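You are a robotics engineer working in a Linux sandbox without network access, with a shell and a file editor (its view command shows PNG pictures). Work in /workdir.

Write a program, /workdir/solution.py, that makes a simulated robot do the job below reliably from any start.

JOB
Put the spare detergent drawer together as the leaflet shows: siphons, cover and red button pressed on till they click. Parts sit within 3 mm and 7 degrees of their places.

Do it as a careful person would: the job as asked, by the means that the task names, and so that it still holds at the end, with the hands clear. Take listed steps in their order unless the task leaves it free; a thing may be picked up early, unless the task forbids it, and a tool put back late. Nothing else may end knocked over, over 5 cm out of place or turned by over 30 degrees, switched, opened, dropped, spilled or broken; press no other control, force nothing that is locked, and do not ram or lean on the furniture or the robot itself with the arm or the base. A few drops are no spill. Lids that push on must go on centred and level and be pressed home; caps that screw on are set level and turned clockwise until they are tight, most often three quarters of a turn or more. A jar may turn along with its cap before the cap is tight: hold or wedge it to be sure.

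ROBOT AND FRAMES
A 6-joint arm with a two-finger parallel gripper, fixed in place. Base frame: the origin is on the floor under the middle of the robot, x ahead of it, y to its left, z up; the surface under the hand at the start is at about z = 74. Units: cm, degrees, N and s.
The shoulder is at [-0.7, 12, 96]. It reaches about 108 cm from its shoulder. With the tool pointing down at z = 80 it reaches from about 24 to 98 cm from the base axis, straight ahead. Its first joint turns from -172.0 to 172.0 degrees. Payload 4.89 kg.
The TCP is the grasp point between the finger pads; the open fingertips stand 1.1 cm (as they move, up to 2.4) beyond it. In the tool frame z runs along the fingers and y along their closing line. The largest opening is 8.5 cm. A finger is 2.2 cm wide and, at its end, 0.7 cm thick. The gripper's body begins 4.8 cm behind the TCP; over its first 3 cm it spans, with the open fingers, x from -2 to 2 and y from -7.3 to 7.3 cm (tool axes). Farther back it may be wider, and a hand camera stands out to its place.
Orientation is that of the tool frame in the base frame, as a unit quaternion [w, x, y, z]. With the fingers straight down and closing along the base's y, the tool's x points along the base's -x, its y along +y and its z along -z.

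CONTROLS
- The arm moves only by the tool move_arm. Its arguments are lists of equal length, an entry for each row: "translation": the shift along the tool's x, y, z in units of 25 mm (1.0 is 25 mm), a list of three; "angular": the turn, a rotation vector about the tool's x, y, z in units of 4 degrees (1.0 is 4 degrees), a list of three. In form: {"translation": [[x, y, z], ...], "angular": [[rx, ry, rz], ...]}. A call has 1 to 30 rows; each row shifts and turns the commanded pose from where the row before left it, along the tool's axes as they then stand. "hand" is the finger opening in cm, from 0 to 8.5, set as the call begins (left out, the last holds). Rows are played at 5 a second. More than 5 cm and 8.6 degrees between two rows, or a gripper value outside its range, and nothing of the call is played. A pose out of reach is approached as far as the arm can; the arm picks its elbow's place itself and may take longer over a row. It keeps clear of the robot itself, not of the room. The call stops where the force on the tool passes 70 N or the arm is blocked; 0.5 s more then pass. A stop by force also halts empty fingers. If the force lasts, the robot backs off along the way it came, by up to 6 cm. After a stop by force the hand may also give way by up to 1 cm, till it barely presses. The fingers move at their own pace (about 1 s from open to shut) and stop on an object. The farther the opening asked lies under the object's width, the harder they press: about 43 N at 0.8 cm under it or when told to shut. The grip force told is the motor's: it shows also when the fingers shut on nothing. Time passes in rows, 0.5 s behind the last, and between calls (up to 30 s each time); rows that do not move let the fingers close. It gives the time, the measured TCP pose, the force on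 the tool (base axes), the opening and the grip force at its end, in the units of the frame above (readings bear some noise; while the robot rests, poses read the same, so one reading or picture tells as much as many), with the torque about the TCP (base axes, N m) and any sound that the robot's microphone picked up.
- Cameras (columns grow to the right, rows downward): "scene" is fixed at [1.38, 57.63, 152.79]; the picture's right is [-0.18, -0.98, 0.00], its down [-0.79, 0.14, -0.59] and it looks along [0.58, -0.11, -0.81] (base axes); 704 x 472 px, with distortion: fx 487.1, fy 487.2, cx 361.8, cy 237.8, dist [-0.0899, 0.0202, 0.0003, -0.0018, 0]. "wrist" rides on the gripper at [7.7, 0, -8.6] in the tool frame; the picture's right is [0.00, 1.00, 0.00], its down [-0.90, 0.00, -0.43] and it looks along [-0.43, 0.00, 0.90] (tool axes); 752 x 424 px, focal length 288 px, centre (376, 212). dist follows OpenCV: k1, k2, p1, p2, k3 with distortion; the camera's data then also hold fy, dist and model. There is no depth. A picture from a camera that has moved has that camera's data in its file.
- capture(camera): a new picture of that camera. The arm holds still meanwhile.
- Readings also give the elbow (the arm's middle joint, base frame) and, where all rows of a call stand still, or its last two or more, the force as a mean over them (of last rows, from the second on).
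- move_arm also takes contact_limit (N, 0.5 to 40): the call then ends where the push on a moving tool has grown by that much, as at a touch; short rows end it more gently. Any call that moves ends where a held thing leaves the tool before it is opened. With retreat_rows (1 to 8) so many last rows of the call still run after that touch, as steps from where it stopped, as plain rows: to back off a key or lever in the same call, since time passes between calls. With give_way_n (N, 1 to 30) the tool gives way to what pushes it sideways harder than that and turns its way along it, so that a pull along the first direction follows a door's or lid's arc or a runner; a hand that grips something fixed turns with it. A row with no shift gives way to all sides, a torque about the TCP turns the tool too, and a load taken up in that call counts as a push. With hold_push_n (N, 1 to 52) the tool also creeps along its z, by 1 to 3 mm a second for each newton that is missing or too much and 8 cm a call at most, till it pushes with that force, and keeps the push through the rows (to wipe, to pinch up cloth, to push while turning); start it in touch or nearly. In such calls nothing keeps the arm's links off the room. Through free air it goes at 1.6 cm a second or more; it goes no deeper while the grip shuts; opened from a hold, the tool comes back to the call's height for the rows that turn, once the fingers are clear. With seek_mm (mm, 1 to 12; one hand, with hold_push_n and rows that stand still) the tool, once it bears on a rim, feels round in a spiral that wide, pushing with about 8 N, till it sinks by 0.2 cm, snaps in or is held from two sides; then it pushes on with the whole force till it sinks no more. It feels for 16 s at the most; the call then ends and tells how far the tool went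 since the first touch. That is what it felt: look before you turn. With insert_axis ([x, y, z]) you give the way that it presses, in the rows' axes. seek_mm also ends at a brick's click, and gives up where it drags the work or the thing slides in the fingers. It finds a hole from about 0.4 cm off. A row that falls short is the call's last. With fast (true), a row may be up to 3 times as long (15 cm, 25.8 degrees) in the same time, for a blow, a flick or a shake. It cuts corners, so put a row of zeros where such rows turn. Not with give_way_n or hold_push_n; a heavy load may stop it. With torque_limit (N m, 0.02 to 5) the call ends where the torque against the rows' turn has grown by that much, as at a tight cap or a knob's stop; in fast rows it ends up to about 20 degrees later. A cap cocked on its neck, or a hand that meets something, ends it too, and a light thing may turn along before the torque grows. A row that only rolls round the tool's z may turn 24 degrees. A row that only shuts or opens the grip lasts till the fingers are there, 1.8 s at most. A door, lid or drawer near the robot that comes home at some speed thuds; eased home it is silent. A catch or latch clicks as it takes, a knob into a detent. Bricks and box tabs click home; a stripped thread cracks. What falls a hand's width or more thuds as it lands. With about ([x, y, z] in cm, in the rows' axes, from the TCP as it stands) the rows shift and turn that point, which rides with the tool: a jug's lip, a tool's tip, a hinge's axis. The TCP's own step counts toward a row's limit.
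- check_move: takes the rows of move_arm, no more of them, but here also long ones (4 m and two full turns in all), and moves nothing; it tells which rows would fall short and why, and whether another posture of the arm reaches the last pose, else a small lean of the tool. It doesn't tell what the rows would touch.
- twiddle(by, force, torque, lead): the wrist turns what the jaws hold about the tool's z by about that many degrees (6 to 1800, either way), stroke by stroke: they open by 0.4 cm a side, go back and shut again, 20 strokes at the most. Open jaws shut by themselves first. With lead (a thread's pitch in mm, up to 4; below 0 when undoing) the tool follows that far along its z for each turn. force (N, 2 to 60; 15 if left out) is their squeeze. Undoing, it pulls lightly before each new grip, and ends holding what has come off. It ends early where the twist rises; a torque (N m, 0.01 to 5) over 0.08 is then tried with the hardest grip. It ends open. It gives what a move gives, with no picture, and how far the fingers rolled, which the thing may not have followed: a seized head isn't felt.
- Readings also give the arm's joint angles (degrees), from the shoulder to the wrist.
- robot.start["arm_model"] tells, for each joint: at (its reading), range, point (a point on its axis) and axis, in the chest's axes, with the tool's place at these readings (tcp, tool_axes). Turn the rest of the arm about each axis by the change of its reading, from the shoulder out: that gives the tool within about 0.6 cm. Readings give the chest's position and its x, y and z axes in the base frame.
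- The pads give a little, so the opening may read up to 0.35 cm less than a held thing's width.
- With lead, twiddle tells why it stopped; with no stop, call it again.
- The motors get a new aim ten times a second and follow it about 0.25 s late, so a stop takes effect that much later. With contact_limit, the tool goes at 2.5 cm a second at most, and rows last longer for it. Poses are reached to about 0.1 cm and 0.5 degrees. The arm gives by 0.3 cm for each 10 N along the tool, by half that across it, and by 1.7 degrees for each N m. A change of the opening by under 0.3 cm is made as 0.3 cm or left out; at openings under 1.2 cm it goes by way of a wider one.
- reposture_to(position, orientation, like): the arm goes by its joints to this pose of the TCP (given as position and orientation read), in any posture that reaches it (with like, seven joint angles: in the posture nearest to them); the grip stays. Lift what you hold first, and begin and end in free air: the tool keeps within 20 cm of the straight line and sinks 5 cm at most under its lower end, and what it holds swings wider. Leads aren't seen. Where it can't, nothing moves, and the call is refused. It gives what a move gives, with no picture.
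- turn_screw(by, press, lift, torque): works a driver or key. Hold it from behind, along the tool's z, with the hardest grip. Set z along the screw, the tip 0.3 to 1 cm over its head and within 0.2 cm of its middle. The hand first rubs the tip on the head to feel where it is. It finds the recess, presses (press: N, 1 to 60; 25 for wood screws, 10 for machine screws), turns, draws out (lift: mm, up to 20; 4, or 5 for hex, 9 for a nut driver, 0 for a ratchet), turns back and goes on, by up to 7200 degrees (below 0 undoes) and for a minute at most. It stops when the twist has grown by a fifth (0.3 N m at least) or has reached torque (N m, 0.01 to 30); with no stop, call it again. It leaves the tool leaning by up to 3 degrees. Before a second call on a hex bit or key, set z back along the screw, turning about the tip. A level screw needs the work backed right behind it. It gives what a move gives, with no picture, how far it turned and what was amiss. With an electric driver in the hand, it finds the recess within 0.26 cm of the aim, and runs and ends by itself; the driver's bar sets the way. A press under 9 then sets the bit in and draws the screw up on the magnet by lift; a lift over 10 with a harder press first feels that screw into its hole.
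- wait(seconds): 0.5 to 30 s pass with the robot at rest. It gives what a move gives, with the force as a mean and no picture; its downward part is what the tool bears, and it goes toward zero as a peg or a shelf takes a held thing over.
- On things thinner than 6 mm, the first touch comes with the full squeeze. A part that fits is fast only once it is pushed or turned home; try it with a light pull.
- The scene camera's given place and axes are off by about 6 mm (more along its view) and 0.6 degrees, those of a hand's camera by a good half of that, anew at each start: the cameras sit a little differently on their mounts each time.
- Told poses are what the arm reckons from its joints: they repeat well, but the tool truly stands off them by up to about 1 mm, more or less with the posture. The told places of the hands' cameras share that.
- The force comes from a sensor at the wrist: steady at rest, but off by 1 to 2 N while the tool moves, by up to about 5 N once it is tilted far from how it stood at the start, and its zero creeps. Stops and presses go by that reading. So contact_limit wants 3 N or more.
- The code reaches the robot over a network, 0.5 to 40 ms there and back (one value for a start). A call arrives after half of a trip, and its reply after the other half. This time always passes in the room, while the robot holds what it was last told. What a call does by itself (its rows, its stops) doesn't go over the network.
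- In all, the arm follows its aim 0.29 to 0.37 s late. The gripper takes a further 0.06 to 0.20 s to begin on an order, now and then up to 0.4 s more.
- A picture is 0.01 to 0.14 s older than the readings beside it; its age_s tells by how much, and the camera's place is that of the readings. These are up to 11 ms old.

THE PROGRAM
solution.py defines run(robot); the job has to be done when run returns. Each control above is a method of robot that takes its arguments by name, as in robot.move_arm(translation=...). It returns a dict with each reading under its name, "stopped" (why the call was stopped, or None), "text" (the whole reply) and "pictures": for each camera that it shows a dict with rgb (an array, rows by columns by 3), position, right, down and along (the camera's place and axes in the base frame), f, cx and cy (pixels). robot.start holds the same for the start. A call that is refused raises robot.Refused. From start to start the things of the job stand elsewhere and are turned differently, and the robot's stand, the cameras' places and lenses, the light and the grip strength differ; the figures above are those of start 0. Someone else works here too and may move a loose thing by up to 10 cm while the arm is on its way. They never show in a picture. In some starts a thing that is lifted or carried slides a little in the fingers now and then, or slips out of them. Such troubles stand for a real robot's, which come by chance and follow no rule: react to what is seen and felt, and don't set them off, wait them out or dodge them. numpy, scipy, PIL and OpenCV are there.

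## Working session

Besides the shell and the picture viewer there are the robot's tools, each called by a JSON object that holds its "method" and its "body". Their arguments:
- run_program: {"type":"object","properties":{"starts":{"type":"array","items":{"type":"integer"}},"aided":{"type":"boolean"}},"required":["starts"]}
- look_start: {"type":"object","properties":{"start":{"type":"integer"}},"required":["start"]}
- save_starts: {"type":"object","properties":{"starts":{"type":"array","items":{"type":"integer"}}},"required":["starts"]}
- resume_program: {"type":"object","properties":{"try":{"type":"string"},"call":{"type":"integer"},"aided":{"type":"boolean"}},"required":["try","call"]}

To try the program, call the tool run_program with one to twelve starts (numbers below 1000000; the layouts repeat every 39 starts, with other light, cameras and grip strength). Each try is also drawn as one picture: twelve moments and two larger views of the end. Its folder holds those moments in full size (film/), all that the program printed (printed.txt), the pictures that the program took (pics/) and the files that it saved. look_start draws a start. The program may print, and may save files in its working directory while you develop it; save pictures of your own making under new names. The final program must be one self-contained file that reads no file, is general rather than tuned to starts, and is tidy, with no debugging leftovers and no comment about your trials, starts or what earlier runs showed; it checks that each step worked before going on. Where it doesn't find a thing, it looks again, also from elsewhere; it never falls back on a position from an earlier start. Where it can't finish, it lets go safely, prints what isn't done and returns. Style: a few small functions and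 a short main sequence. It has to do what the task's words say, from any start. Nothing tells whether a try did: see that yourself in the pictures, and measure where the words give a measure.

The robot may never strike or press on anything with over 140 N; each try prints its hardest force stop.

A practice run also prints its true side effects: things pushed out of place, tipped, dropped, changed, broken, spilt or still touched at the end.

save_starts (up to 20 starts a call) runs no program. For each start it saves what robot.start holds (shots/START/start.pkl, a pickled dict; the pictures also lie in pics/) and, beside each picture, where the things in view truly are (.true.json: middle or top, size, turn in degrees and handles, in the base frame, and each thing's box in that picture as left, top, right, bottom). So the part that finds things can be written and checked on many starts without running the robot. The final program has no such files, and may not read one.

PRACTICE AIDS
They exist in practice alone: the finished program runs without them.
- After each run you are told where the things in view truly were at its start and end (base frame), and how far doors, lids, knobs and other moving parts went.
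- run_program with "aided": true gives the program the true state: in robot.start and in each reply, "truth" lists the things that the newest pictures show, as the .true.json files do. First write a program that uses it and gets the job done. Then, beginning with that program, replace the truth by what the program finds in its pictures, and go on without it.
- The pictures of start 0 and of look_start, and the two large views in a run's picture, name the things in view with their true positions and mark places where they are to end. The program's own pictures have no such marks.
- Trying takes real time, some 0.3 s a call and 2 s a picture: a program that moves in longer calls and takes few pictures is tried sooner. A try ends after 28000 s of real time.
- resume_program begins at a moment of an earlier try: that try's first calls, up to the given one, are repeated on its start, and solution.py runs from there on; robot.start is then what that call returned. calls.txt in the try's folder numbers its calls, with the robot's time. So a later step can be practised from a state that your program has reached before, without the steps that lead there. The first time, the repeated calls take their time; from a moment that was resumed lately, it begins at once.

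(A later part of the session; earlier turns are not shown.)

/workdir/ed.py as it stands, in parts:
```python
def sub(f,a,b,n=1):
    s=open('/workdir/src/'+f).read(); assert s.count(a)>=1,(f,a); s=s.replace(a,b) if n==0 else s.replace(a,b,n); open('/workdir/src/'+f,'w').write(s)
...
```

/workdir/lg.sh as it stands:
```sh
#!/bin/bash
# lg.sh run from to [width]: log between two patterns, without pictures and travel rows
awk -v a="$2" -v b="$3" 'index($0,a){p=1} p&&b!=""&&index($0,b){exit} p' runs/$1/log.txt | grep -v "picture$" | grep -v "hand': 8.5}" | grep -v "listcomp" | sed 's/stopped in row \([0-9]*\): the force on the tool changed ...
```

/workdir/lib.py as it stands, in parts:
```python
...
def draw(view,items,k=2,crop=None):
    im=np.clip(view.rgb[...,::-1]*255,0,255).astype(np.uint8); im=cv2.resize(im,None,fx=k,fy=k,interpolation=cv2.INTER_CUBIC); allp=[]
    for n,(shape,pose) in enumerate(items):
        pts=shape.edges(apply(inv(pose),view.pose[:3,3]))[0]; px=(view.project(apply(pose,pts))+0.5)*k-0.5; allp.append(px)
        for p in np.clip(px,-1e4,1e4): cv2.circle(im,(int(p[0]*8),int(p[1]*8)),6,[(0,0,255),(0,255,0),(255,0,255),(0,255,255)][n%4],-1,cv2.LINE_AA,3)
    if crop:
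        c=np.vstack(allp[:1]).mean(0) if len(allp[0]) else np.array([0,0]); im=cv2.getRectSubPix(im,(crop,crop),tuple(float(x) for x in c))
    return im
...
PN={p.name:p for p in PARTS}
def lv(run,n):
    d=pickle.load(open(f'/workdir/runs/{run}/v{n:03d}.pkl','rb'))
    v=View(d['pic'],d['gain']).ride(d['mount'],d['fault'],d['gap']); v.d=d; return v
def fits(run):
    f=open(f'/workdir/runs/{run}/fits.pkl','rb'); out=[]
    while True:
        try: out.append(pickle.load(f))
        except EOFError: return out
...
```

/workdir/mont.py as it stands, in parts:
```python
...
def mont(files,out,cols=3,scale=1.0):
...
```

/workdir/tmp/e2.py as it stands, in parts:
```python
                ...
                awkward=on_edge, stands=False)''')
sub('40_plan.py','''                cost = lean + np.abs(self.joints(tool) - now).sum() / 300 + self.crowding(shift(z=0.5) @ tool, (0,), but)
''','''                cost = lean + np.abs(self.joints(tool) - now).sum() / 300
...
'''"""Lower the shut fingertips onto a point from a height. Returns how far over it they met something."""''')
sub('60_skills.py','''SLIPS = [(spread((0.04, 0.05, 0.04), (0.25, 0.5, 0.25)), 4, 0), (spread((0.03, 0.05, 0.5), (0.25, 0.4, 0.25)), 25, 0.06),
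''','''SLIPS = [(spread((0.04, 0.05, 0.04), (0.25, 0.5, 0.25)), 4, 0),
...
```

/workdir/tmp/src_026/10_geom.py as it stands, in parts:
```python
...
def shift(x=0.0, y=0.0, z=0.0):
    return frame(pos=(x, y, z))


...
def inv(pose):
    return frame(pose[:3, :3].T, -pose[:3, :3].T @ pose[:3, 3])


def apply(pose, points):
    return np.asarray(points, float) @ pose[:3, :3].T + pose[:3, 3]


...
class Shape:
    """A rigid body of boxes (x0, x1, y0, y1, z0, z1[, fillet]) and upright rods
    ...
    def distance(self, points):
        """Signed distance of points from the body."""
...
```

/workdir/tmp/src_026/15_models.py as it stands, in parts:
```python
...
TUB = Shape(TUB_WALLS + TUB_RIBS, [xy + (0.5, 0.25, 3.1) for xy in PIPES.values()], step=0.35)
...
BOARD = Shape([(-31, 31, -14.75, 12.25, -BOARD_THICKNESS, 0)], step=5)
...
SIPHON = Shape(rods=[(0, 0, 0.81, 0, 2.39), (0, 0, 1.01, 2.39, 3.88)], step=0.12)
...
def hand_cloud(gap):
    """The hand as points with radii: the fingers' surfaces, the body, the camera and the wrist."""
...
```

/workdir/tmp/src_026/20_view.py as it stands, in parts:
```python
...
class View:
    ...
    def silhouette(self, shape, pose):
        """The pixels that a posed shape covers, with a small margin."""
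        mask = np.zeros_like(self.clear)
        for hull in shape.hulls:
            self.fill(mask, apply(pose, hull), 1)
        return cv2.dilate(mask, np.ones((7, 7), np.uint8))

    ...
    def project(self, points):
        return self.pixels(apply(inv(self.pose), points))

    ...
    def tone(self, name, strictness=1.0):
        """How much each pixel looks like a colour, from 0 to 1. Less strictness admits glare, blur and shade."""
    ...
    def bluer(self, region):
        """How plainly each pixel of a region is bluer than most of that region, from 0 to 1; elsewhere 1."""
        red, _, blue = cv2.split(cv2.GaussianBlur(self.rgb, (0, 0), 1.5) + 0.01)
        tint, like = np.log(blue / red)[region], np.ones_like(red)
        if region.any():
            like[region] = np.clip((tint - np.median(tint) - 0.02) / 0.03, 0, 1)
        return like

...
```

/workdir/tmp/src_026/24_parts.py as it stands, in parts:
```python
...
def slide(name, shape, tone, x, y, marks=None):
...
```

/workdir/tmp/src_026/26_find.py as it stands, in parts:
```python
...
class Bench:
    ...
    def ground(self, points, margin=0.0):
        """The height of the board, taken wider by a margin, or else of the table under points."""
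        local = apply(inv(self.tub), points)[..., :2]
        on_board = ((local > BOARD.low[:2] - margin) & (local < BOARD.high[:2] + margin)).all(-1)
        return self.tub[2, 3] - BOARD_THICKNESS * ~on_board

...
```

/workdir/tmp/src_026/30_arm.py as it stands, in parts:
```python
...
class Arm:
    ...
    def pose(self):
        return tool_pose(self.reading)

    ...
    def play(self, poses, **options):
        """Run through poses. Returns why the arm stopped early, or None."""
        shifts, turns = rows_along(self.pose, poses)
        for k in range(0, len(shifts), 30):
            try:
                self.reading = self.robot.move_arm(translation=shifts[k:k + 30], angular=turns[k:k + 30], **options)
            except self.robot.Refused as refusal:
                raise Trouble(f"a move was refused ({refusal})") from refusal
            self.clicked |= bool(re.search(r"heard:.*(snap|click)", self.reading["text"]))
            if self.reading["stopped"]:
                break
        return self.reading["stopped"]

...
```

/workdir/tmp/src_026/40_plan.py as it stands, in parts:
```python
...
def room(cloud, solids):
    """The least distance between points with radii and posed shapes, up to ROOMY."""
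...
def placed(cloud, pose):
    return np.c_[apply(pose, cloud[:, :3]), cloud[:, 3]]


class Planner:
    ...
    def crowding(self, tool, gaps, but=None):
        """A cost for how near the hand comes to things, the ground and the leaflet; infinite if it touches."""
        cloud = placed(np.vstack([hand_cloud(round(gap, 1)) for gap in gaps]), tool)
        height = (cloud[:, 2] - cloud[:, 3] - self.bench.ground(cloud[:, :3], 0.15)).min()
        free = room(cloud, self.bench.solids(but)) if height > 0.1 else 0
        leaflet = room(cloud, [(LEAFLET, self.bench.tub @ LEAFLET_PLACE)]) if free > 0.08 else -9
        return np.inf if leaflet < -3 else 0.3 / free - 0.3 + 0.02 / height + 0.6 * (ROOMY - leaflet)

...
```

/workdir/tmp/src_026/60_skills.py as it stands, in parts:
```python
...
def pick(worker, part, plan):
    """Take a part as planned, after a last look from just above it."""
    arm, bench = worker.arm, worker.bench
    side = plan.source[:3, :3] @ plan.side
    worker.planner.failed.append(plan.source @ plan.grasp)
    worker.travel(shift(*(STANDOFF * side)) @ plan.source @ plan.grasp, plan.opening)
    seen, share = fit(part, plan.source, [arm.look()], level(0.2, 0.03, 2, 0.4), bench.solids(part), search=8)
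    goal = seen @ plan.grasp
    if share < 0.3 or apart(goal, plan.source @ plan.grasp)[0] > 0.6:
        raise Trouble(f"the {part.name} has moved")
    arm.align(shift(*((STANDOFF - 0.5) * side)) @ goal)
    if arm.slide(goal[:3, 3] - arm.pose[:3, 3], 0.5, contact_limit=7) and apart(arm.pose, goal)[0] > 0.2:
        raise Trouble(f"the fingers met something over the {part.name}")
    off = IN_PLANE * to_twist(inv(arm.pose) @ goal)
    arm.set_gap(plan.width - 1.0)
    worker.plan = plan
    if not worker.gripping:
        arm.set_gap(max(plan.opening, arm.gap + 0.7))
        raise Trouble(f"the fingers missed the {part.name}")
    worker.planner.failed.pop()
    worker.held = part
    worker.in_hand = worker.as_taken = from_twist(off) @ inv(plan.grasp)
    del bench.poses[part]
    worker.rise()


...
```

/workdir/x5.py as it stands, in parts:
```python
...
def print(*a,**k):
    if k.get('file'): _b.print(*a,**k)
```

{"method": "run_program", "body": {"starts": [132,136], "aided": true}}

```text
start 132: the program ran to its end; ended at 797 s after 359 calls; force stops 0; side effects: none; picture: runs/027_start132/film.png
truly, at the start (base frame, cm): teal liquid gate middle [46.0, 68.0, 78.0], turned -45.0 degrees; grey powder grille middle [71.5, 23.4, 78.0], turned -45.0 degrees; yellow gel insert middle [52.5, 58.9, 78.0], turned -54.0 degrees; drawer front panel middle [38.5, 54.0, 78.4], turned -45.0 degrees; blue siphon middle [72.2, 45.0, 76.0], turned -180.0 degrees; green siphon middle [59.8, 20.8, 74.9], turned -99.0 degrees; pale blue siphon cover middle [73.2, 37.1, 76.3], turned -45.0 degrees; red release button middle [84.1, 30.3, 76.3], turned -55.0 degrees
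truly, at the end (base frame, cm): teal liquid gate middle [59.6, 51.6, 78.4], turned -45.0 degrees; grey powder grille middle [65.6, 48.6, 78.4], turned -45.0 degrees; yellow gel insert middle [52.6, 44.7, 78.4], turned -44.0 degrees; drawer front panel middle [52.9, 40.1, 78.5], turned -45.0 degrees; blue siphon middle [57.6, 40.6, 77.5], turned 13.0 degrees; green siphon middle [61.9, 44.9, 77.5], turned -128.0 degrees; pale blue siphon cover middle [59.7, 42.7, 80.4], turned -45.0 degrees; red release button middle [63.7, 55.8, 79.3], turned -45.0 degrees; detergent drawer tub middle [60.1, 47.3, 77.4], turned -45.0 degrees; drawer work board middle [58.3, 45.6, 75.1], turned -45.0 degrees; drawer leaflet middle [78.0, 62.8, 87.3], turned -44.0 degrees
green siphon: the fingers met something over the green siphon; trying again
The drawer is put together.

start 136: the program ran to its end; ended at 699 s after 330 calls; force stops 0; side effects: none; picture: runs/027_start136/film.png
truly, at the start (base frame, cm): teal liquid gate middle [46.0, 68.0, 78.0], turned -45.0 degrees; grey powder grille middle [71.5, 23.4, 78.0], turned -45.0 degrees; yellow gel insert middle [54.5, 60.5, 78.0], turned -145.0 degrees; drawer front panel middle [31.4, 49.5, 78.0], turned -10.0 degrees; blue siphon middle [41.2, 58.6, 76.0], turned 128.0 degrees; green siphon middle [55.2, 24.5, 74.9], turned -79.0 degrees; pale blue siphon cover middle [72.3, 37.1, 76.3], turned 122.0 degrees; red release button middle [81.2, 33.4, 76.3], turned -78.0 degrees
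truly, at the end (base frame, cm): teal liquid gate middle [59.6, 51.6, 78.4], turned -45.0 degrees; grey powder grille middle [65.6, 48.6, 78.4], turned -45.0 degrees; yellow gel insert middle [52.6, 44.6, 78.4], turned 135.0 degrees; drawer front panel middle [52.8, 40.1, 78.5], turned -45.0 degrees; blue siphon middle [57.5, 40.6, 77.5], turned 169.0 degrees; green siphon middle [61.8, 44.9, 77.5], turned -141.0 degrees; pale blue siphon cover middle [59.7, 42.7, 80.4], turned 135.0 degrees; red release button middle [63.7, 55.8, 79.3], turned -45.0 degrees; detergent drawer tub middle [60.0, 47.3, 77.4], turned -45.0 degrees; drawer work board middle [58.3, 45.6, 75.1], turned -45.0 degrees; drawer leaflet middle [80.6, 58.4, 87.3], turned -45.0 degrees
The drawer is put together.
```

```bash
cd /workdir && cp tmp/solution_026.py solution.py && ./lg.sh 027_start132 "INSTALL green" "INSTALL blue" 200 | head -70
```

```text
INSTALL green siphon
  locate green siphon 0.77 [ 18.53 -17.7   -0.2 ] tilt 86.8 yaw 139 vs truth [-0.02 -0.04  0.01] tilt 86
  plan green siphon None
  plan green siphon w2.0 open 3.4 lean 41->45 tip [0.   0.28 2.18] side [0. 0. 1.] to [ 24.   -25.    -1.11]
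PICK green siphon
   #33 t103 19r h3.4 -> [ 19.75 -16.26   9.47] tilt 41.3 F[ 1.  2. -0.] gap 3.37/0  
   #34 t105 4r cl8 -> [ 19.69 -16.31   5.93] tilt 40.9 F[1. 2. 0.] gap 3.37/0  
  fit[pick] green siphon share 0.81 moved [ 0.03  0.   -0.1 ] [0.1 0.1 0. ] vs truth [-0.12 -0.01  0.  ] tilt 86
   #36 t107 4r {} -> [ 19.64 -16.39   5.42] tilt 40.9 F[ 1.  2. -0.] gap 3.37/0  
   #37 t109 8r cl7 -> [ 19.66 -16.38   2.1 ] tilt 39.7 F[ 0.  2. -0.] gap 3.37/0 touch r8
TROUBLE the fingers met something over the green siphon
   #38 t111 7r {} -> [ 19.75 -16.3   10.71] tilt 40.9 F[ 1.  2. -0.] gap 3.37/0  
  locate siphon cover 0.00 None
  locate green siphon 0.78 [ 18.52 -17.69  -0.21] tilt 86.8 yaw 139 vs truth [-0.02 -0.02  0.  ] tilt 86
  plan green siphon None
  plan green siphon None
  plan green siphon None
  plan green siphon w2.0 open 2.7 lean 4->4 tip [ 0.   -0.65  2.55] side [0. 0. 1.] to [ 22.63 -26.37  -0.27]
  plan green siphon None
  plan green siphon w2.0 open 3.4 lean 41->45 tip [ 0.   -0.07  2.25] side [ 0. -0.  1.] to [ 24.   -25.    -1.11]
PICK green siphon
   #43 t136 21r h2.7 -> [ 18.84 -17.37   9.07] tilt 4.4 F[-0.  0.  0.] gap 2.68/0  
   #44 t139 4r cl8 -> [ 18.81 -17.35   5.58] tilt 3.9 F[0. 0. 0.] gap 2.68/0  
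  fit[pick] green siphon share 0.76 moved [ 0.02 -0.05  0.01] [ 0. -0. -0.] vs truth [-0.01 -0.01 -0.04] tilt 86
   #46 t140 4r {} -> [ 18.8  -17.22   5.04] tilt 3.9 F[ 0. -0.  0.] gap 2.68/0  
   #47 t143 8r cl7 -> [ 18.85 -17.27   1.52] tilt 3.9 F[0. 0. 0.] gap 2.68/0  
   #48 t144 1r h1.0 -> [ 18.85 -17.27   1.52] tilt 3.9 F[0. 0. 0.] gap 1.91/24  
   #49 t146 8r {} -> [ 18.84 -17.34  10.7 ] tilt 3.9 F[ 0.  0. -0.] gap 1.91/25  
PUT_DOWN
   #50 t148 5r {} -> [ 24.37 -24.61  10.64] tilt 4.1 F[-0.  0.  0.] gap 1.91/25  
   #51 t151 6r cl8 -> [ 24.35 -24.61   4.08] tilt 4.1 F[-0.  0.  0.] gap 1.91/25  
  in hand [-0.03  0.    0.02] [ 0.   0.3 -0.1] vs truth [ 0.05 -0.04 -0.11] tilt 86
   #53 t153 4r {} -> [ 24.36 -24.76   2.73] tilt 4.1 F[0. 0. 0.] gap 1.91/25  
   #54 t156 18r cl4 -> [ 24.33 -24.73   1.5 ] tilt 4.1 F[-0.  0.  1.] gap 1.91/25 touch r12
LET_GO
   #55 t157 1r h2.61 -> [ 24.34 -24.72   1.5 ] tilt 3.6 F[-0.  0.  0.] gap 2.60/0  
   #56 t159 6r {} -> [ 24.32 -24.74   4.01] tilt 3.6 F[-0.  0.  0.] gap 2.60/0  
   #57 t161 6r {} -> [ 24.32 -24.75  10.42] tilt 3.6 F[ 0.  0. -0.] gap 2.60/0  
  locate green siphon 0.78 [ 23.93 -25.16  -0.25] tilt 87.6 yaw 135 vs truth [-0.08 -0.04 -0.03] tilt 86
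  plan green siphon None
  plan green siphon w2.0 open 3.4 lean 56->30 tip [0.   0.15 2.26] side [-0.  0.  1.] to [ 24.   -25.    -1.11]
PICK green siphon
   #62 t176 23r h3.4 -> [ 25.55 -23.54   9.49] tilt 55.7 F[0. 2. 0.] gap 3.48/0  
   #63 t179 4r cl8 -> [ 25.54 -23.54   5.25] tilt 55.7 F[1. 2. 0.] gap 3.48/0  
  fit[pick] green siphon share 0.76 moved [ 0.01 -0.   -0.16] [-0.   0.5  0. ] vs truth [-0.23 -0.01 -0.05] tilt 86
   #65 t180 4r {} -> [ 25.47 -23.62   4.72] tilt 56.3 F[ 1.  2. -0.] gap 3.48/0  
   #66 t182 7r cl7 -> [ 25.35 -23.57   1.2 ] tilt 56.3 F[ 0.  2. -0.] gap 3.48/0  
   #67 t184 1r h1.0 -> [ 25.35 -23.57   1.2 ] tilt 56.3 F[1. 2. 0.] gap 1.91/26  
   #68 t186 8r {} -> [ 25.33 -23.6   10.39] tilt 56.3 F[ 1.  2. -0.] gap 1.91/26  
PUT_DOWN
   #69 t191 21r {} -> [ 23.11 -25.9   12.36] tilt 29.7 F[-0. -2.  0.] gap 1.91/26  
   #70 t194 6r cl8 -> [ 23.01 -25.88   5.61] tilt 29.5 F[-1. -2. -0.] gap 1.91/26  
  in hand [-0.12  0.02 -0.13] [-0.  -0.1  0. ] vs truth [ 0.14 -0.07 -0.01] tilt 1
   #72 t196 4r {} -> [ 23.01 -26.03   4.08] tilt 30.0 F[-1. -2. -0.] gap 1.91/26  
   #73 t198 18r cl4 -> [ 23.03 -26.03   3.04] tilt 30.0 F[-1. -2.  0.] gap 1.91/25 touch r10
LET_GO
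   #74 t200 1r h2.61 -> [ 23.02 -26.02   3.04] tilt 30.0 F[-1. -2.  0.] gap 2.60/0  
   #75 t201 5r {} -> [ 21.53 -27.53   4.31] tilt 30.1 F[-1. -2. -0.] gap 2.60/0  
   #76 t203 6r {} -> [ 21.51 -27.52  10.5 ] tilt 30.0 F[-1. -2. -0.] gap 2.60/0  
  locate green siphon 0.74 [ 23.9  -25.17   0.77] tilt 1.1 yaw 53 vs truth [-0.   -0.02 -0.01] tilt 0
  plan green siphon w2.0 open 3.4 lean 0->0 tip [0.  0.  2.2] side [-0.  0.  1.] to [3.04 0.81 0.6 ]
PICK green siphon
   #81 t218 23r h3.4 -> [ 23.98 -25.1    9.01] tilt 0.3 F[-0.  0. -0.] gap 3.37/0  
   #82 t220 3r cl8 -> [ 23.91 -25.17   7.42] tilt 0.4 F[-0.  0.  0.] gap 3.37/0  
  fit[pick] green siphon share 0.81 moved [ 0.05  0.02 -0.04] [ 0.  -0.5  0.1] vs truth [ 0.03  0.02 -0.05] tilt 0
   #84 t222 4r {} -> [ 23.88 -25.16   6.89] tilt 0.7 F[0. 0. 0.] gap 3.37/0  
   #85 t224 7r cl7 -> [ 23.93 -25.07   3.41] tilt 0.8 F[-0. -0.  0.] gap 3.37/0  
   #86 t225 1r h1.0 -> [ 23.93 -25.08   3.41] tilt 0.8 F[-0. -0.  0.] gap 1.96/27  
   #87 t227 8r {} -> [ 23.89 -25.11  12.59] tilt 0.8 F[-0.  0. -0.] gap 1.96/27  
INSERT
```

```bash
cd /workdir && grep -n "grille" runs/027_start136/log.txt | cut -c1-200 | head -20; sed -n 95,175p runs/026_start136/calls.txt | tr '\n' ';' | sed 's/move_arm/m/g; s/capture/C/g'
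```

```text
41:  locate grey grille 0.56 [24.97 -7.55  2.85] tilt 1.0 yaw -179 vs truth [-0.15 -0.09 -0.09] tilt 2
205:INSTALL grey grille
211:  locate grey grille 0.56 [25.   -7.5   2.96] tilt 1.5 yaw -180 vs truth [-0.09 -0.07  0.01] tilt 2
212:  locate grey grille 0.70 [ 1.92 -5.21  3.19] tilt 176.2 yaw 87 vs truth [-14.71  17.93   0.26] tilt 2
213:  locate grey grille 0.57 [25.   -7.49  2.96] tilt 1.3 yaw -180 vs truth [-0.08 -0.07  0.01] tilt 2
221:  locate grey grille 0.27 [ 1.38 -5.22  3.33] tilt 175.5 yaw 85 vs truth [-15.1   18.3    0.39] tilt 2
222:  locate grey grille 0.40 [24.87 -8.18  3.46] tilt 100.2 yaw 30 vs truth [-0.66 -0.47  0.52] tilt 2
223:  locate grey grille 0.40 [ 2.05 -5.07  2.72] tilt 86.3 yaw -179 vs truth [-14.52  17.93  -0.22] tilt 2
224:  locate grey grille 0.00 None
225:  locate grey grille 0.41 [24.77 -7.23  3.54] tilt 100.2 yaw -153 vs truth [-0.06  0.27  0.59] tilt 2
232:  locate grey grille 0.52 [24.99 -7.49  3.  ] tilt 1.1 yaw -180 vs truth [-0.09 -0.07  0.05] tilt 2
233:  locate grey grille 0.56 [24.99 -7.48  2.99] tilt 1.1 yaw -180 vs truth [-0.08 -0.06  0.05] tilt 2
234:  locate grey grille 0.50 [-0.59 -2.    0.41] tilt 86.0 yaw 4 vs truth [-14.21  21.97  -2.53] tilt 2
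235:  locate grey grille 0.14 [ 2.08  9.93 -0.62] tilt 94.8 yaw -107 vs truth [-3.86 28.46 -3.58] tilt 2
236:  locate grey grille 0.51 [24.96 -7.34  2.99] tilt 2.8 yaw -179 vs truth [-0.01  0.06  0.05] tilt 2
237:  plan grey grille w1.2 open 2.6 lean 0->0 tip [0.  0.  4.6] side [-0.  0.  1.] to [3.05 6.12 0.45]
238:PICK grey grille
241:  fit[pick] grey grille share 0.54 moved [ 0.03 -0.    0.  ] [0.7 0.  0.5] vs truth [-0.05 -0.01  0.07] tilt 2
250:  fit[sense_load] grey grille share 0.21 moved [ 0.01  0.1  -0.  ] [ 0.2 -0.   0.1] vs truth [-0.08 -0.06  0.07] tilt 1
251:  fit[sense_load] grey grille share 0.19 moved [0.01 0.09 0.06] [ 0.2 -0.   0.1] vs truth [-0.07 -0.05  0.13] tilt 1
95 219.0 s m;96 220.6 s m;97 222.4 s m;98 226.0 s m;99 226.0 s C;100 231.3 s m;101 231.3 s C;102 237.0 s m;103 238.7 s m;104 238.7 s C;105 240.2 s m;106 242.2 s m;107 243.5 s m;108 245.7 s m;109 248.8 s m;110 251.1 s m;111 251.1 s C;112 252.7 s m;113 252.8 s C;114 254.0 s m;115 255.8 s m;116 258.4 s m;117 259.4 s m;118 261.0 s m;119 262.5 s m;120 263.7 s m;121 265.2 s m;122 268.5 s m;123 269.7 s m;124 271.3 s m;125 273.0 s m;126 274.6 s m;127 276.1 s m;128 277.3 s m;129 281.8 s m;130 281.9 s C;131 286.7 s m;132 286.8 s C;133 293.6 s m;134 293.6 s C;135 298.5 s m;136 298.5 s C;137 301.6 s m;138 301.6 s C;139 310.4 s m;140 310.4 s C;141 313.5 s m;142 313.5 s C;143 317.8 s m;144 317.9 s C;145 328.7 s m;146 328.8 s C;147 331.8 s m;148 331.9 s C;149 336.1 s m;150 336.2 s C;151 352.3 s m;152 354.8 s m;153 354.8 s C;154 361.5 s m;155 363.9 s m;156 364.0 s C;157 375.0 s m;158 375.1 s C;159 378.0 s m;160 378.1 s C;161 380.8 s m;162 380.9 s C;163 383.5 s m;164 383.5 s C;165 388.2 s m;166 388.2 s C;167 392.5 s m;168 392.5 s C;169 399.9 s m;170 399.9 s C;171 403.0 s m;172 403.1 s C;173 406.1 s m;174 406.2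 s C;175 418.8 s m;
```

```bash
cd /workdir && cat t41.py; echo ------; cat t43.py; echo ------; cat t45.py; echo -----; cat t36.py; echo ----; cat mont.py; cat ed.py
```

```text
from lib import *
import time
from t22 import show
runs=['023_start14']+sorted(d.split('/')[-1] for d in glob.glob('runs/024*'))
k=int(sys.argv[1]); ims=[]; out={}
for run in runs[k::2]:
    ns=pics(run)[-6:]; V=[lv(run,n) for n in ns[:3]]; d=V[-1].d; part=GREY_GRILLE
    st=pickle.load(open(f"shots/{run.split('start')[1]}/start.pkl",'rb')); w=Worker(Arm(Fake(st)),d['tub']); b=w.bench; b.poses={PN[k]:x for k,x in d['poses'].items()}
    t=d['truth'][TN[part]]; t0=time.time()
    pose,merit=b.search(part,V)
    near=apply(b.tub,(3,4,1)) if pose is None else apply(pose,part.shape.middle)
    p2,m2=b.locate(part,V,near,anyhow=True)
    f=lambda p:'-' if p is None else f"marks {part.marks(p,V):.2f} err {np.linalg.norm(apply(p,part.shape.middle)-t['centre']):.2f} tilt {tilt(p):.0f}/{t['tilt']}"
    print(run,f"best {f(likeliest(part,[(pose,merit),(p2,m2-0.04)],V)[0])}".ljust(42),f'search {merit:.2f}',f(pose),f'| anyhow {m2:.2f}',f(p2),f'{time.time()-t0:.0f}s',flush=True)
    if p2 is not None:
        out[run]=p2; ims+=[draw(v,[(part.shape,p2)],2,300) for v in V[:2]]
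pickle.dump((ims,out),open(f'tmp/t41_{k}.pkl','wb'))
------
from lib import *
ims=[]
for run in sys.argv[1:]:
    ns=pics(run)[-6:]; V=[lv(run,n) for n in ns[:3]]; d=V[-1].d; part=GREY_GRILLE
    b=Bench(d['tub']); b.poses={PN[k]:x for k,x in d['poses'].items()}; t=d['truth'][TN[part]]
    pose,merit=b.search(part,V); S=b.sights(part,V,apply(pose,part.shape.middle))
    print(run,merit,overlap(part,pose,S),apply(inv(b.tub)@pose,part.shape.middle),b.sightings(part,V) and [apply(inv(b.tub),p) for p in b.sightings(part,V)],len(S))
    ims+=[draw(v,[(part.shape,pose)],2,300) for v in V]
    S=b.sights(part,V,np.array(t['centre']))
    for s in S: ims.append(cv2.resize(np.dstack([s.tone*255,s.open*100,s.draw(part.shape,pose)*200]).astype(np.uint8),(300,300),interpolation=0))
    ims+=[ims[-1]*0]*(3-len(S))
mont(ims,'tmp/a.png',6,1)
------
from lib import *
import re
ims=[]
for run in sorted(d.split('/')[-1] for d in glob.glob(f'runs/{sys.argv[1]}*')):
    L=open(f'runs/{run}/log.txt').read(); L=L[L.index('DROPPED'):]; ns=[int(x) for x in re.findall(r'#(\d+) picture',L)]
    for n in ns[:2]:
        v=lv(run,n); t=v.d['truth'][sys.argv[2]]; c=v.project(np.array(t['centre'])); im=cv2.getRectSubPix(np.clip(v.rgb[...,::-1]*300,0,255).astype(np.uint8),(240,240),tuple(map(float,c)))
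        cv2.putText(im,run[4:],(2,14),0,0.5,(0,255,255)); ims.append(im)
mont(ims,'tmp/a.png',8,1)
-----
from lib import *
import re,collections
# regression of locating on recorded views, for chosen parts
R=collections.defaultdict(list)
for run in sorted(d.split('/')[-1] for d in glob.glob('runs/01[89]*')+glob.glob('runs/020*')):
    L=open(f'runs/{run}/log.txt').read().split('\n'); ns=[]; seen=0
    for i,l in enumerate(L):
        m=re.match(r'\s+#(\d+) picture',l)
        if m: ns.append(int(m[1]))
        elif l[:1].isupper(): ns=[]
        m=re.match(r'  locate (.*?) (\d\.\d\d) ',l)
        if m and L[i+1].startswith('  plan') and len(ns)>1 and m[1] in sys.argv[1:] and seen<4:
            part=PN[m[1]]; V=[lv(run,n) for n in ns[-(3 if part is RED_BUTTON else 2):]]; d=V[-1].d
            if d['poses'] is None or part.name not in d['poses']: continue
            b=Bench(d['tub']); b.poses={PN[k]:x for k,x in d['poses'].items()}; g=b.poses[part]; t=d['truth'][TN[part]]
            pose,merit=b.locate(part,V,apply(g,part.shape.middle),[g])
            if pose is None: continue
            pose=b.levelled(part,pose,V); seen+=1
            R[part.name].append((run,merit,*(apply(pose,part.shape.middle)-t['centre']),abs(tilt(pose)-t['tilt'])))
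            if R[part.name][-1][-1]>8: print('BAD',run,ns[-1],part.name,round(merit,2),round(tilt(pose)),t['tilt'],flush=True)
            ns=[]
for k,o in R.items():
    runs=np.array([x[0] for x in o]); o=np.array([x[1:] for x in o])
    print(k,len(o),'merit',np.percentile(o[:,0],[0,10,50]).round(2),'xy',np.percentile(np.hypot(o[:,1],o[:,2]),[50,90,100]).round(2),'z',np.percentile(o[:,3],[0,50,100]).round(2),'tilt',np.percentile(o[:,4],[50,90,100]).round(1))
----
import sys,cv2,numpy as np
def mont(files,out,cols=3,scale=1.0):
    ims=[cv2.imread(f) if isinstance(f,str) else f for f in files]
    ims=[cv2.resize(i,None,fx=scale,fy=scale,interpolation=cv2.INTER_AREA if scale<1 else cv2.INTER_CUBIC) for i in ims]
    h=max(i.shape[0] for i in ims); w=max(i.shape[1] for i in ims)
    rows=(len(ims)+cols-1)//cols
    M=np.zeros((rows*h,cols*w,3),np.uint8)
    for k,i in enumerate(ims):
        M[k//cols*h:k//cols*h+i.shape[0],k%cols*w:k%cols*w+i.shape[1]]=i
    cv2.imwrite(out,M)
if __name__=='__main__':
    mont(sys.argv[4:],sys.argv[1],int(sys.argv[2]),float(sys.argv[3]))
def sub(f,a,b,n=1):
    s=open('/workdir/src/'+f).read(); assert s.count(a)>=1,(f,a); s=s.replace(a,b) if n==0 else s.replace(a,b,n); open('/workdir/src/'+f,'w').write(s)
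def between(f,a,b,new):
    s=open('/workdir/src/'+f).read(); i=s.index(a); j=s.index(b,i) if b else len(s); open('/workdir/src/'+f,'w').write(s[:i]+new+s[j:])
```

```bash
cd /workdir && cat > t46.py <<'E'
from lib import *
run='027_start132'
v=lv(run,35); d=v.d; tub=d['tub']
F=[f for f in fits(run) if f[0]=='green siphon'][0]
tool0=d['tool']; goal=F[3]@inv(F[2])@shift(z=-4)@tool0
c=placed(hand_cloud(3.4),inv(tub)@goal)
print('goal',apply(inv(tub),goal[:3,3]))
dist=BOARD.distance(c[:,:3])-c[:,3]; k=dist.argmin(); print('board',dist[k],c[k],hand_cloud(3.4)[k])
print('table',(c[:,2]-c[:,3]).min()+1.1)
for n,p in d['poses'].items(): print(n,room(placed(hand_cloud(3.4),goal),[(PN[n].shape,p)]))
im=draw(v,[(Shape([(-31, 31, -14.75, 12.25, -1.1, 0)],step=0.3),tub),(SIPHON,F[3])],k=2)
cv2.imwrite('tmp/a.png',im)
E
python t46.py
```

```text
goal [ 19.601 -16.359   1.915]
board 0.15812945930584202 [ 17.469 -14.537   0.212   0.054] [-1.1    2.8    1.308  0.054]
table 0.5458664961542756
green siphon 0.5802062144478681
blue siphon 1.0
siphon cover 1.0
teal gate 1.0
red button 1.0
yellow insert 1.0
grey grille 0.14628132227513446
front panel 1.0
```

View /workdir/tmp/a.png

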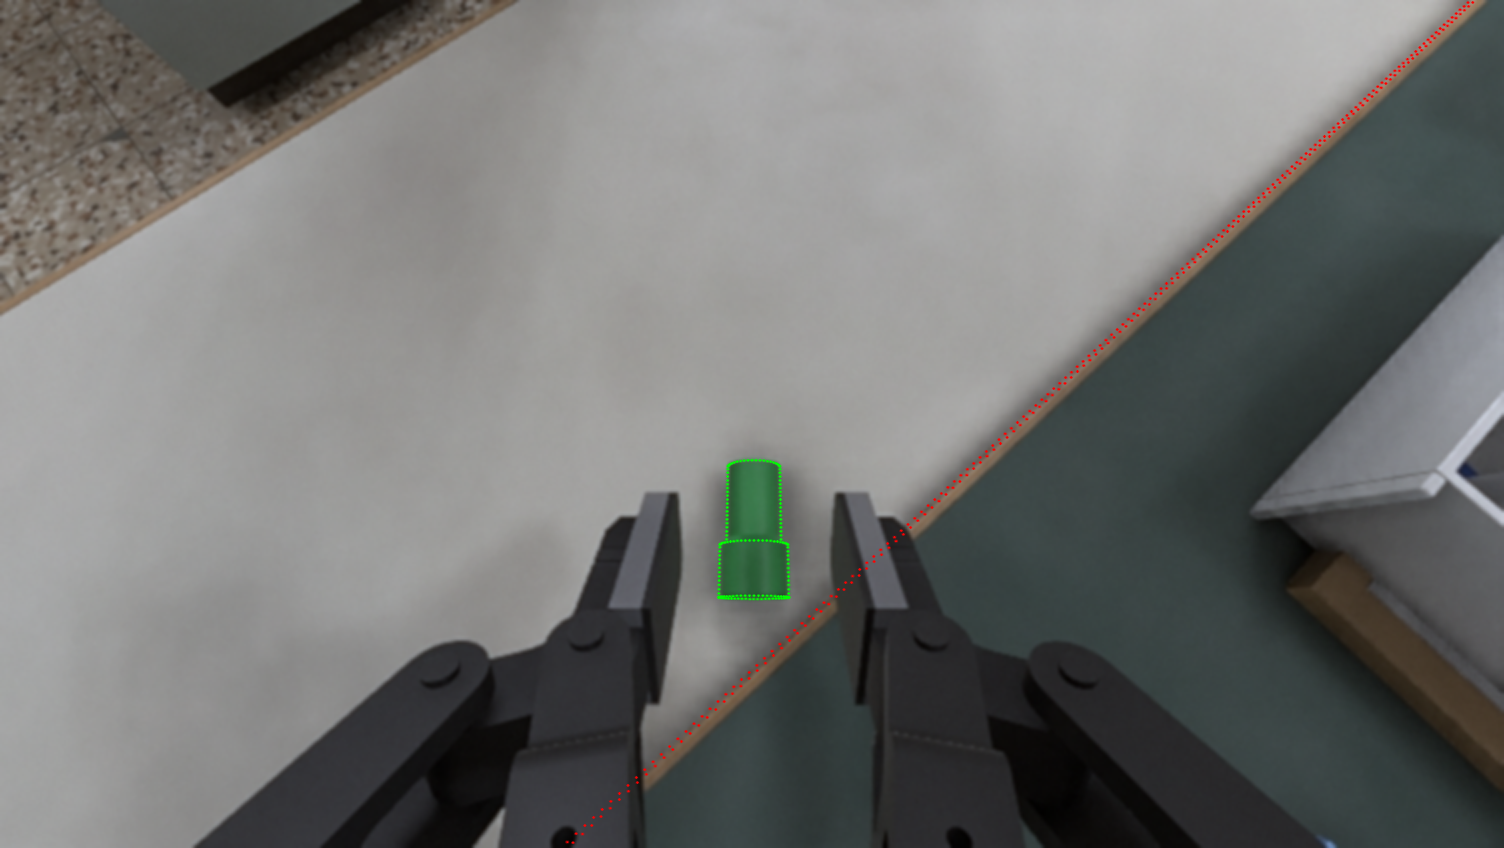

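```bash
cd /workdir && python - <<'E'
from ed import *
sub('40_plan.py','self.bench.ground(cloud[:, :3], 0.15)','self.bench.ground(cloud[:, :3], 0.45)')
sub('60_skills.py','arm.slide(goal[:3, 3] - arm.pose[:3, 3], 0.5, contact_limit=7)','arm.slide(goal[:3, 3] - arm.pose[:3, 3], 0.25, contact_limit=7)')
E
grep -n "0.45)" src/40_plan.py; grep -n "0.25, contact_limit=7" src/60_skills.py; python t45.py 025 "grey powder grille"
```

```text
61:        height = (cloud[:, 2] - cloud[:, 3] - self.bench.ground(cloud[:, :3], 0.45)).min()
23:    if arm.slide(goal[:3, 3] - arm.pose[:3, 3], 0.25, contact_limit=7) and apart(arm.pose, goal)[0] > 0.2:
```

View /workdir/tmp/a.png

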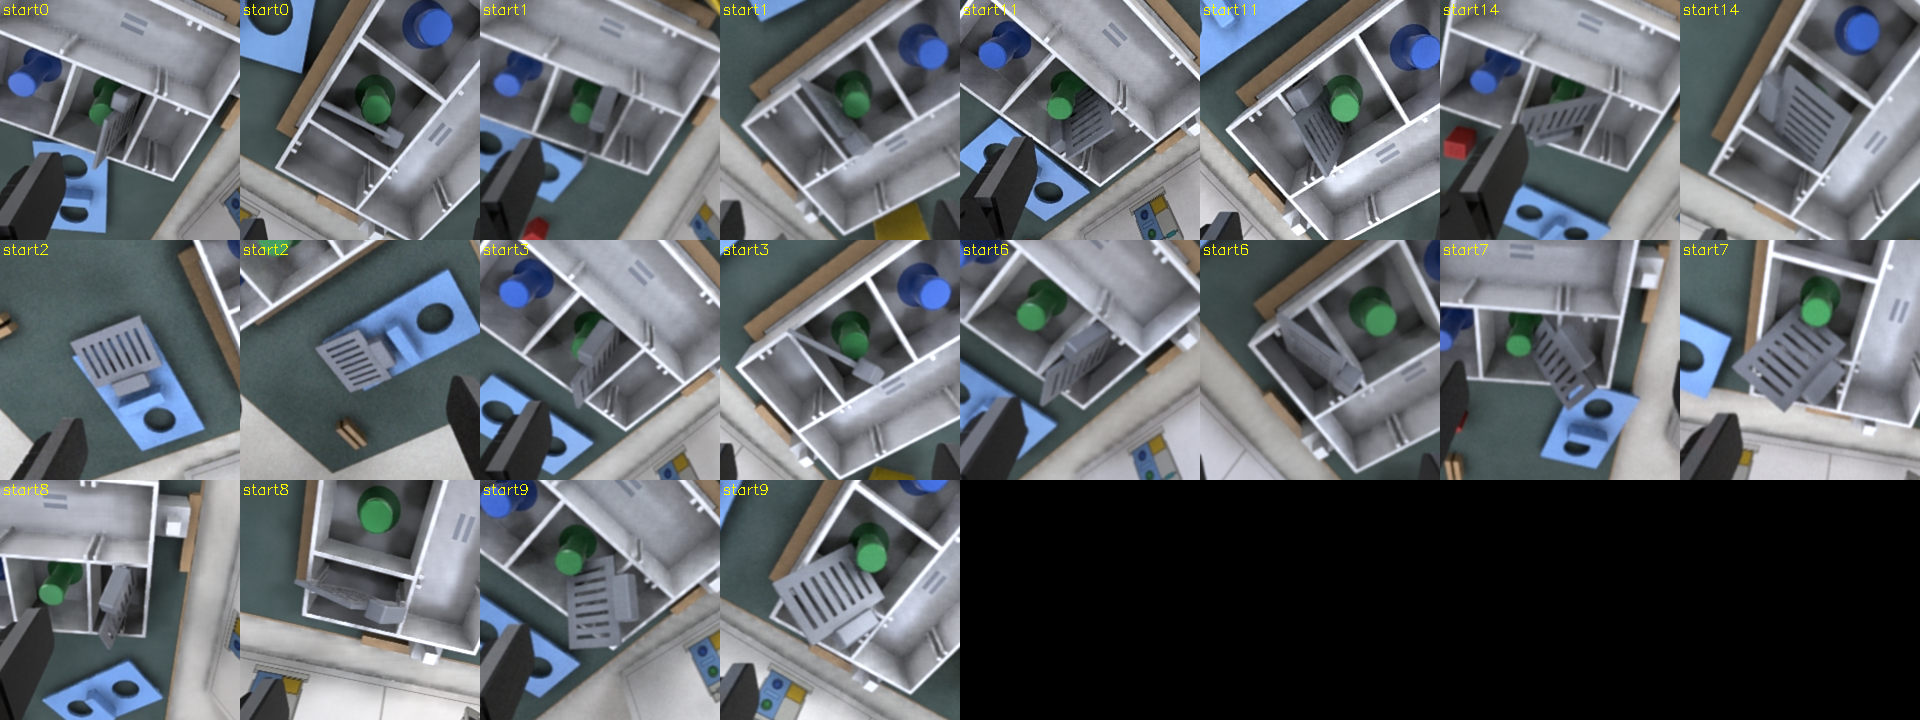

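```bash
cd /workdir && cat > t47.py <<'E'
from lib import *
import re
ims=[]
cases=[]
for run in ['025_start0','025_start3','025_start6','025_start14','025_start11','022_x']:
    try: L=open(f'runs/{run}/log.txt').read()
    except: continue
    L=L[L.index('DROPPED'):]; ns=[int(x) for x in re.findall(r'#(\d+) picture',L)]
    cases+=[(run,n) for n in ns[:1]]
L=open('runs/027_start136/log.txt').read(); L=L[L.index('INSTALL grey'):]; ns=[int(x) for x in re.findall(r'#(\d+) picture',L)]
cases+=[('027_start136',n) for n in ns[:3]]
rows=[[],[],[]]
for run,n in cases:
    v=lv(run,n); tub=v.d['tub']; c=tuple(map(float,v.project(apply(tub,(2,1,3)))))
    reg=v.silhouette(TUB,tub)*v.clear>0
    cut=lambda im: cv2.getRectSubPix(np.clip(im,0,255).astype(np.uint8),(240,240),c)
    r,g,b=cv2.split(cv2.GaussianBlur(v.rgb,(0,0),1.5)+0.01); tint=np.log(b/r)
    rows[0].append(cut(v.rgb[...,::-1]*300))
    rows[1].append(cut(cv2.applyColorMap(np.clip((tint+0.1)*700,0,255).astype(np.uint8),cv2.COLORMAP_JET)))
    rows[2].append(cut(np.dstack([v.tone('plastic')*v.bluer(reg)*reg*255]*3)))
mont(sum(rows,[]),'tmp/a.png',len(cases),1)
E
python t47.py
```

```text
(no output)
```

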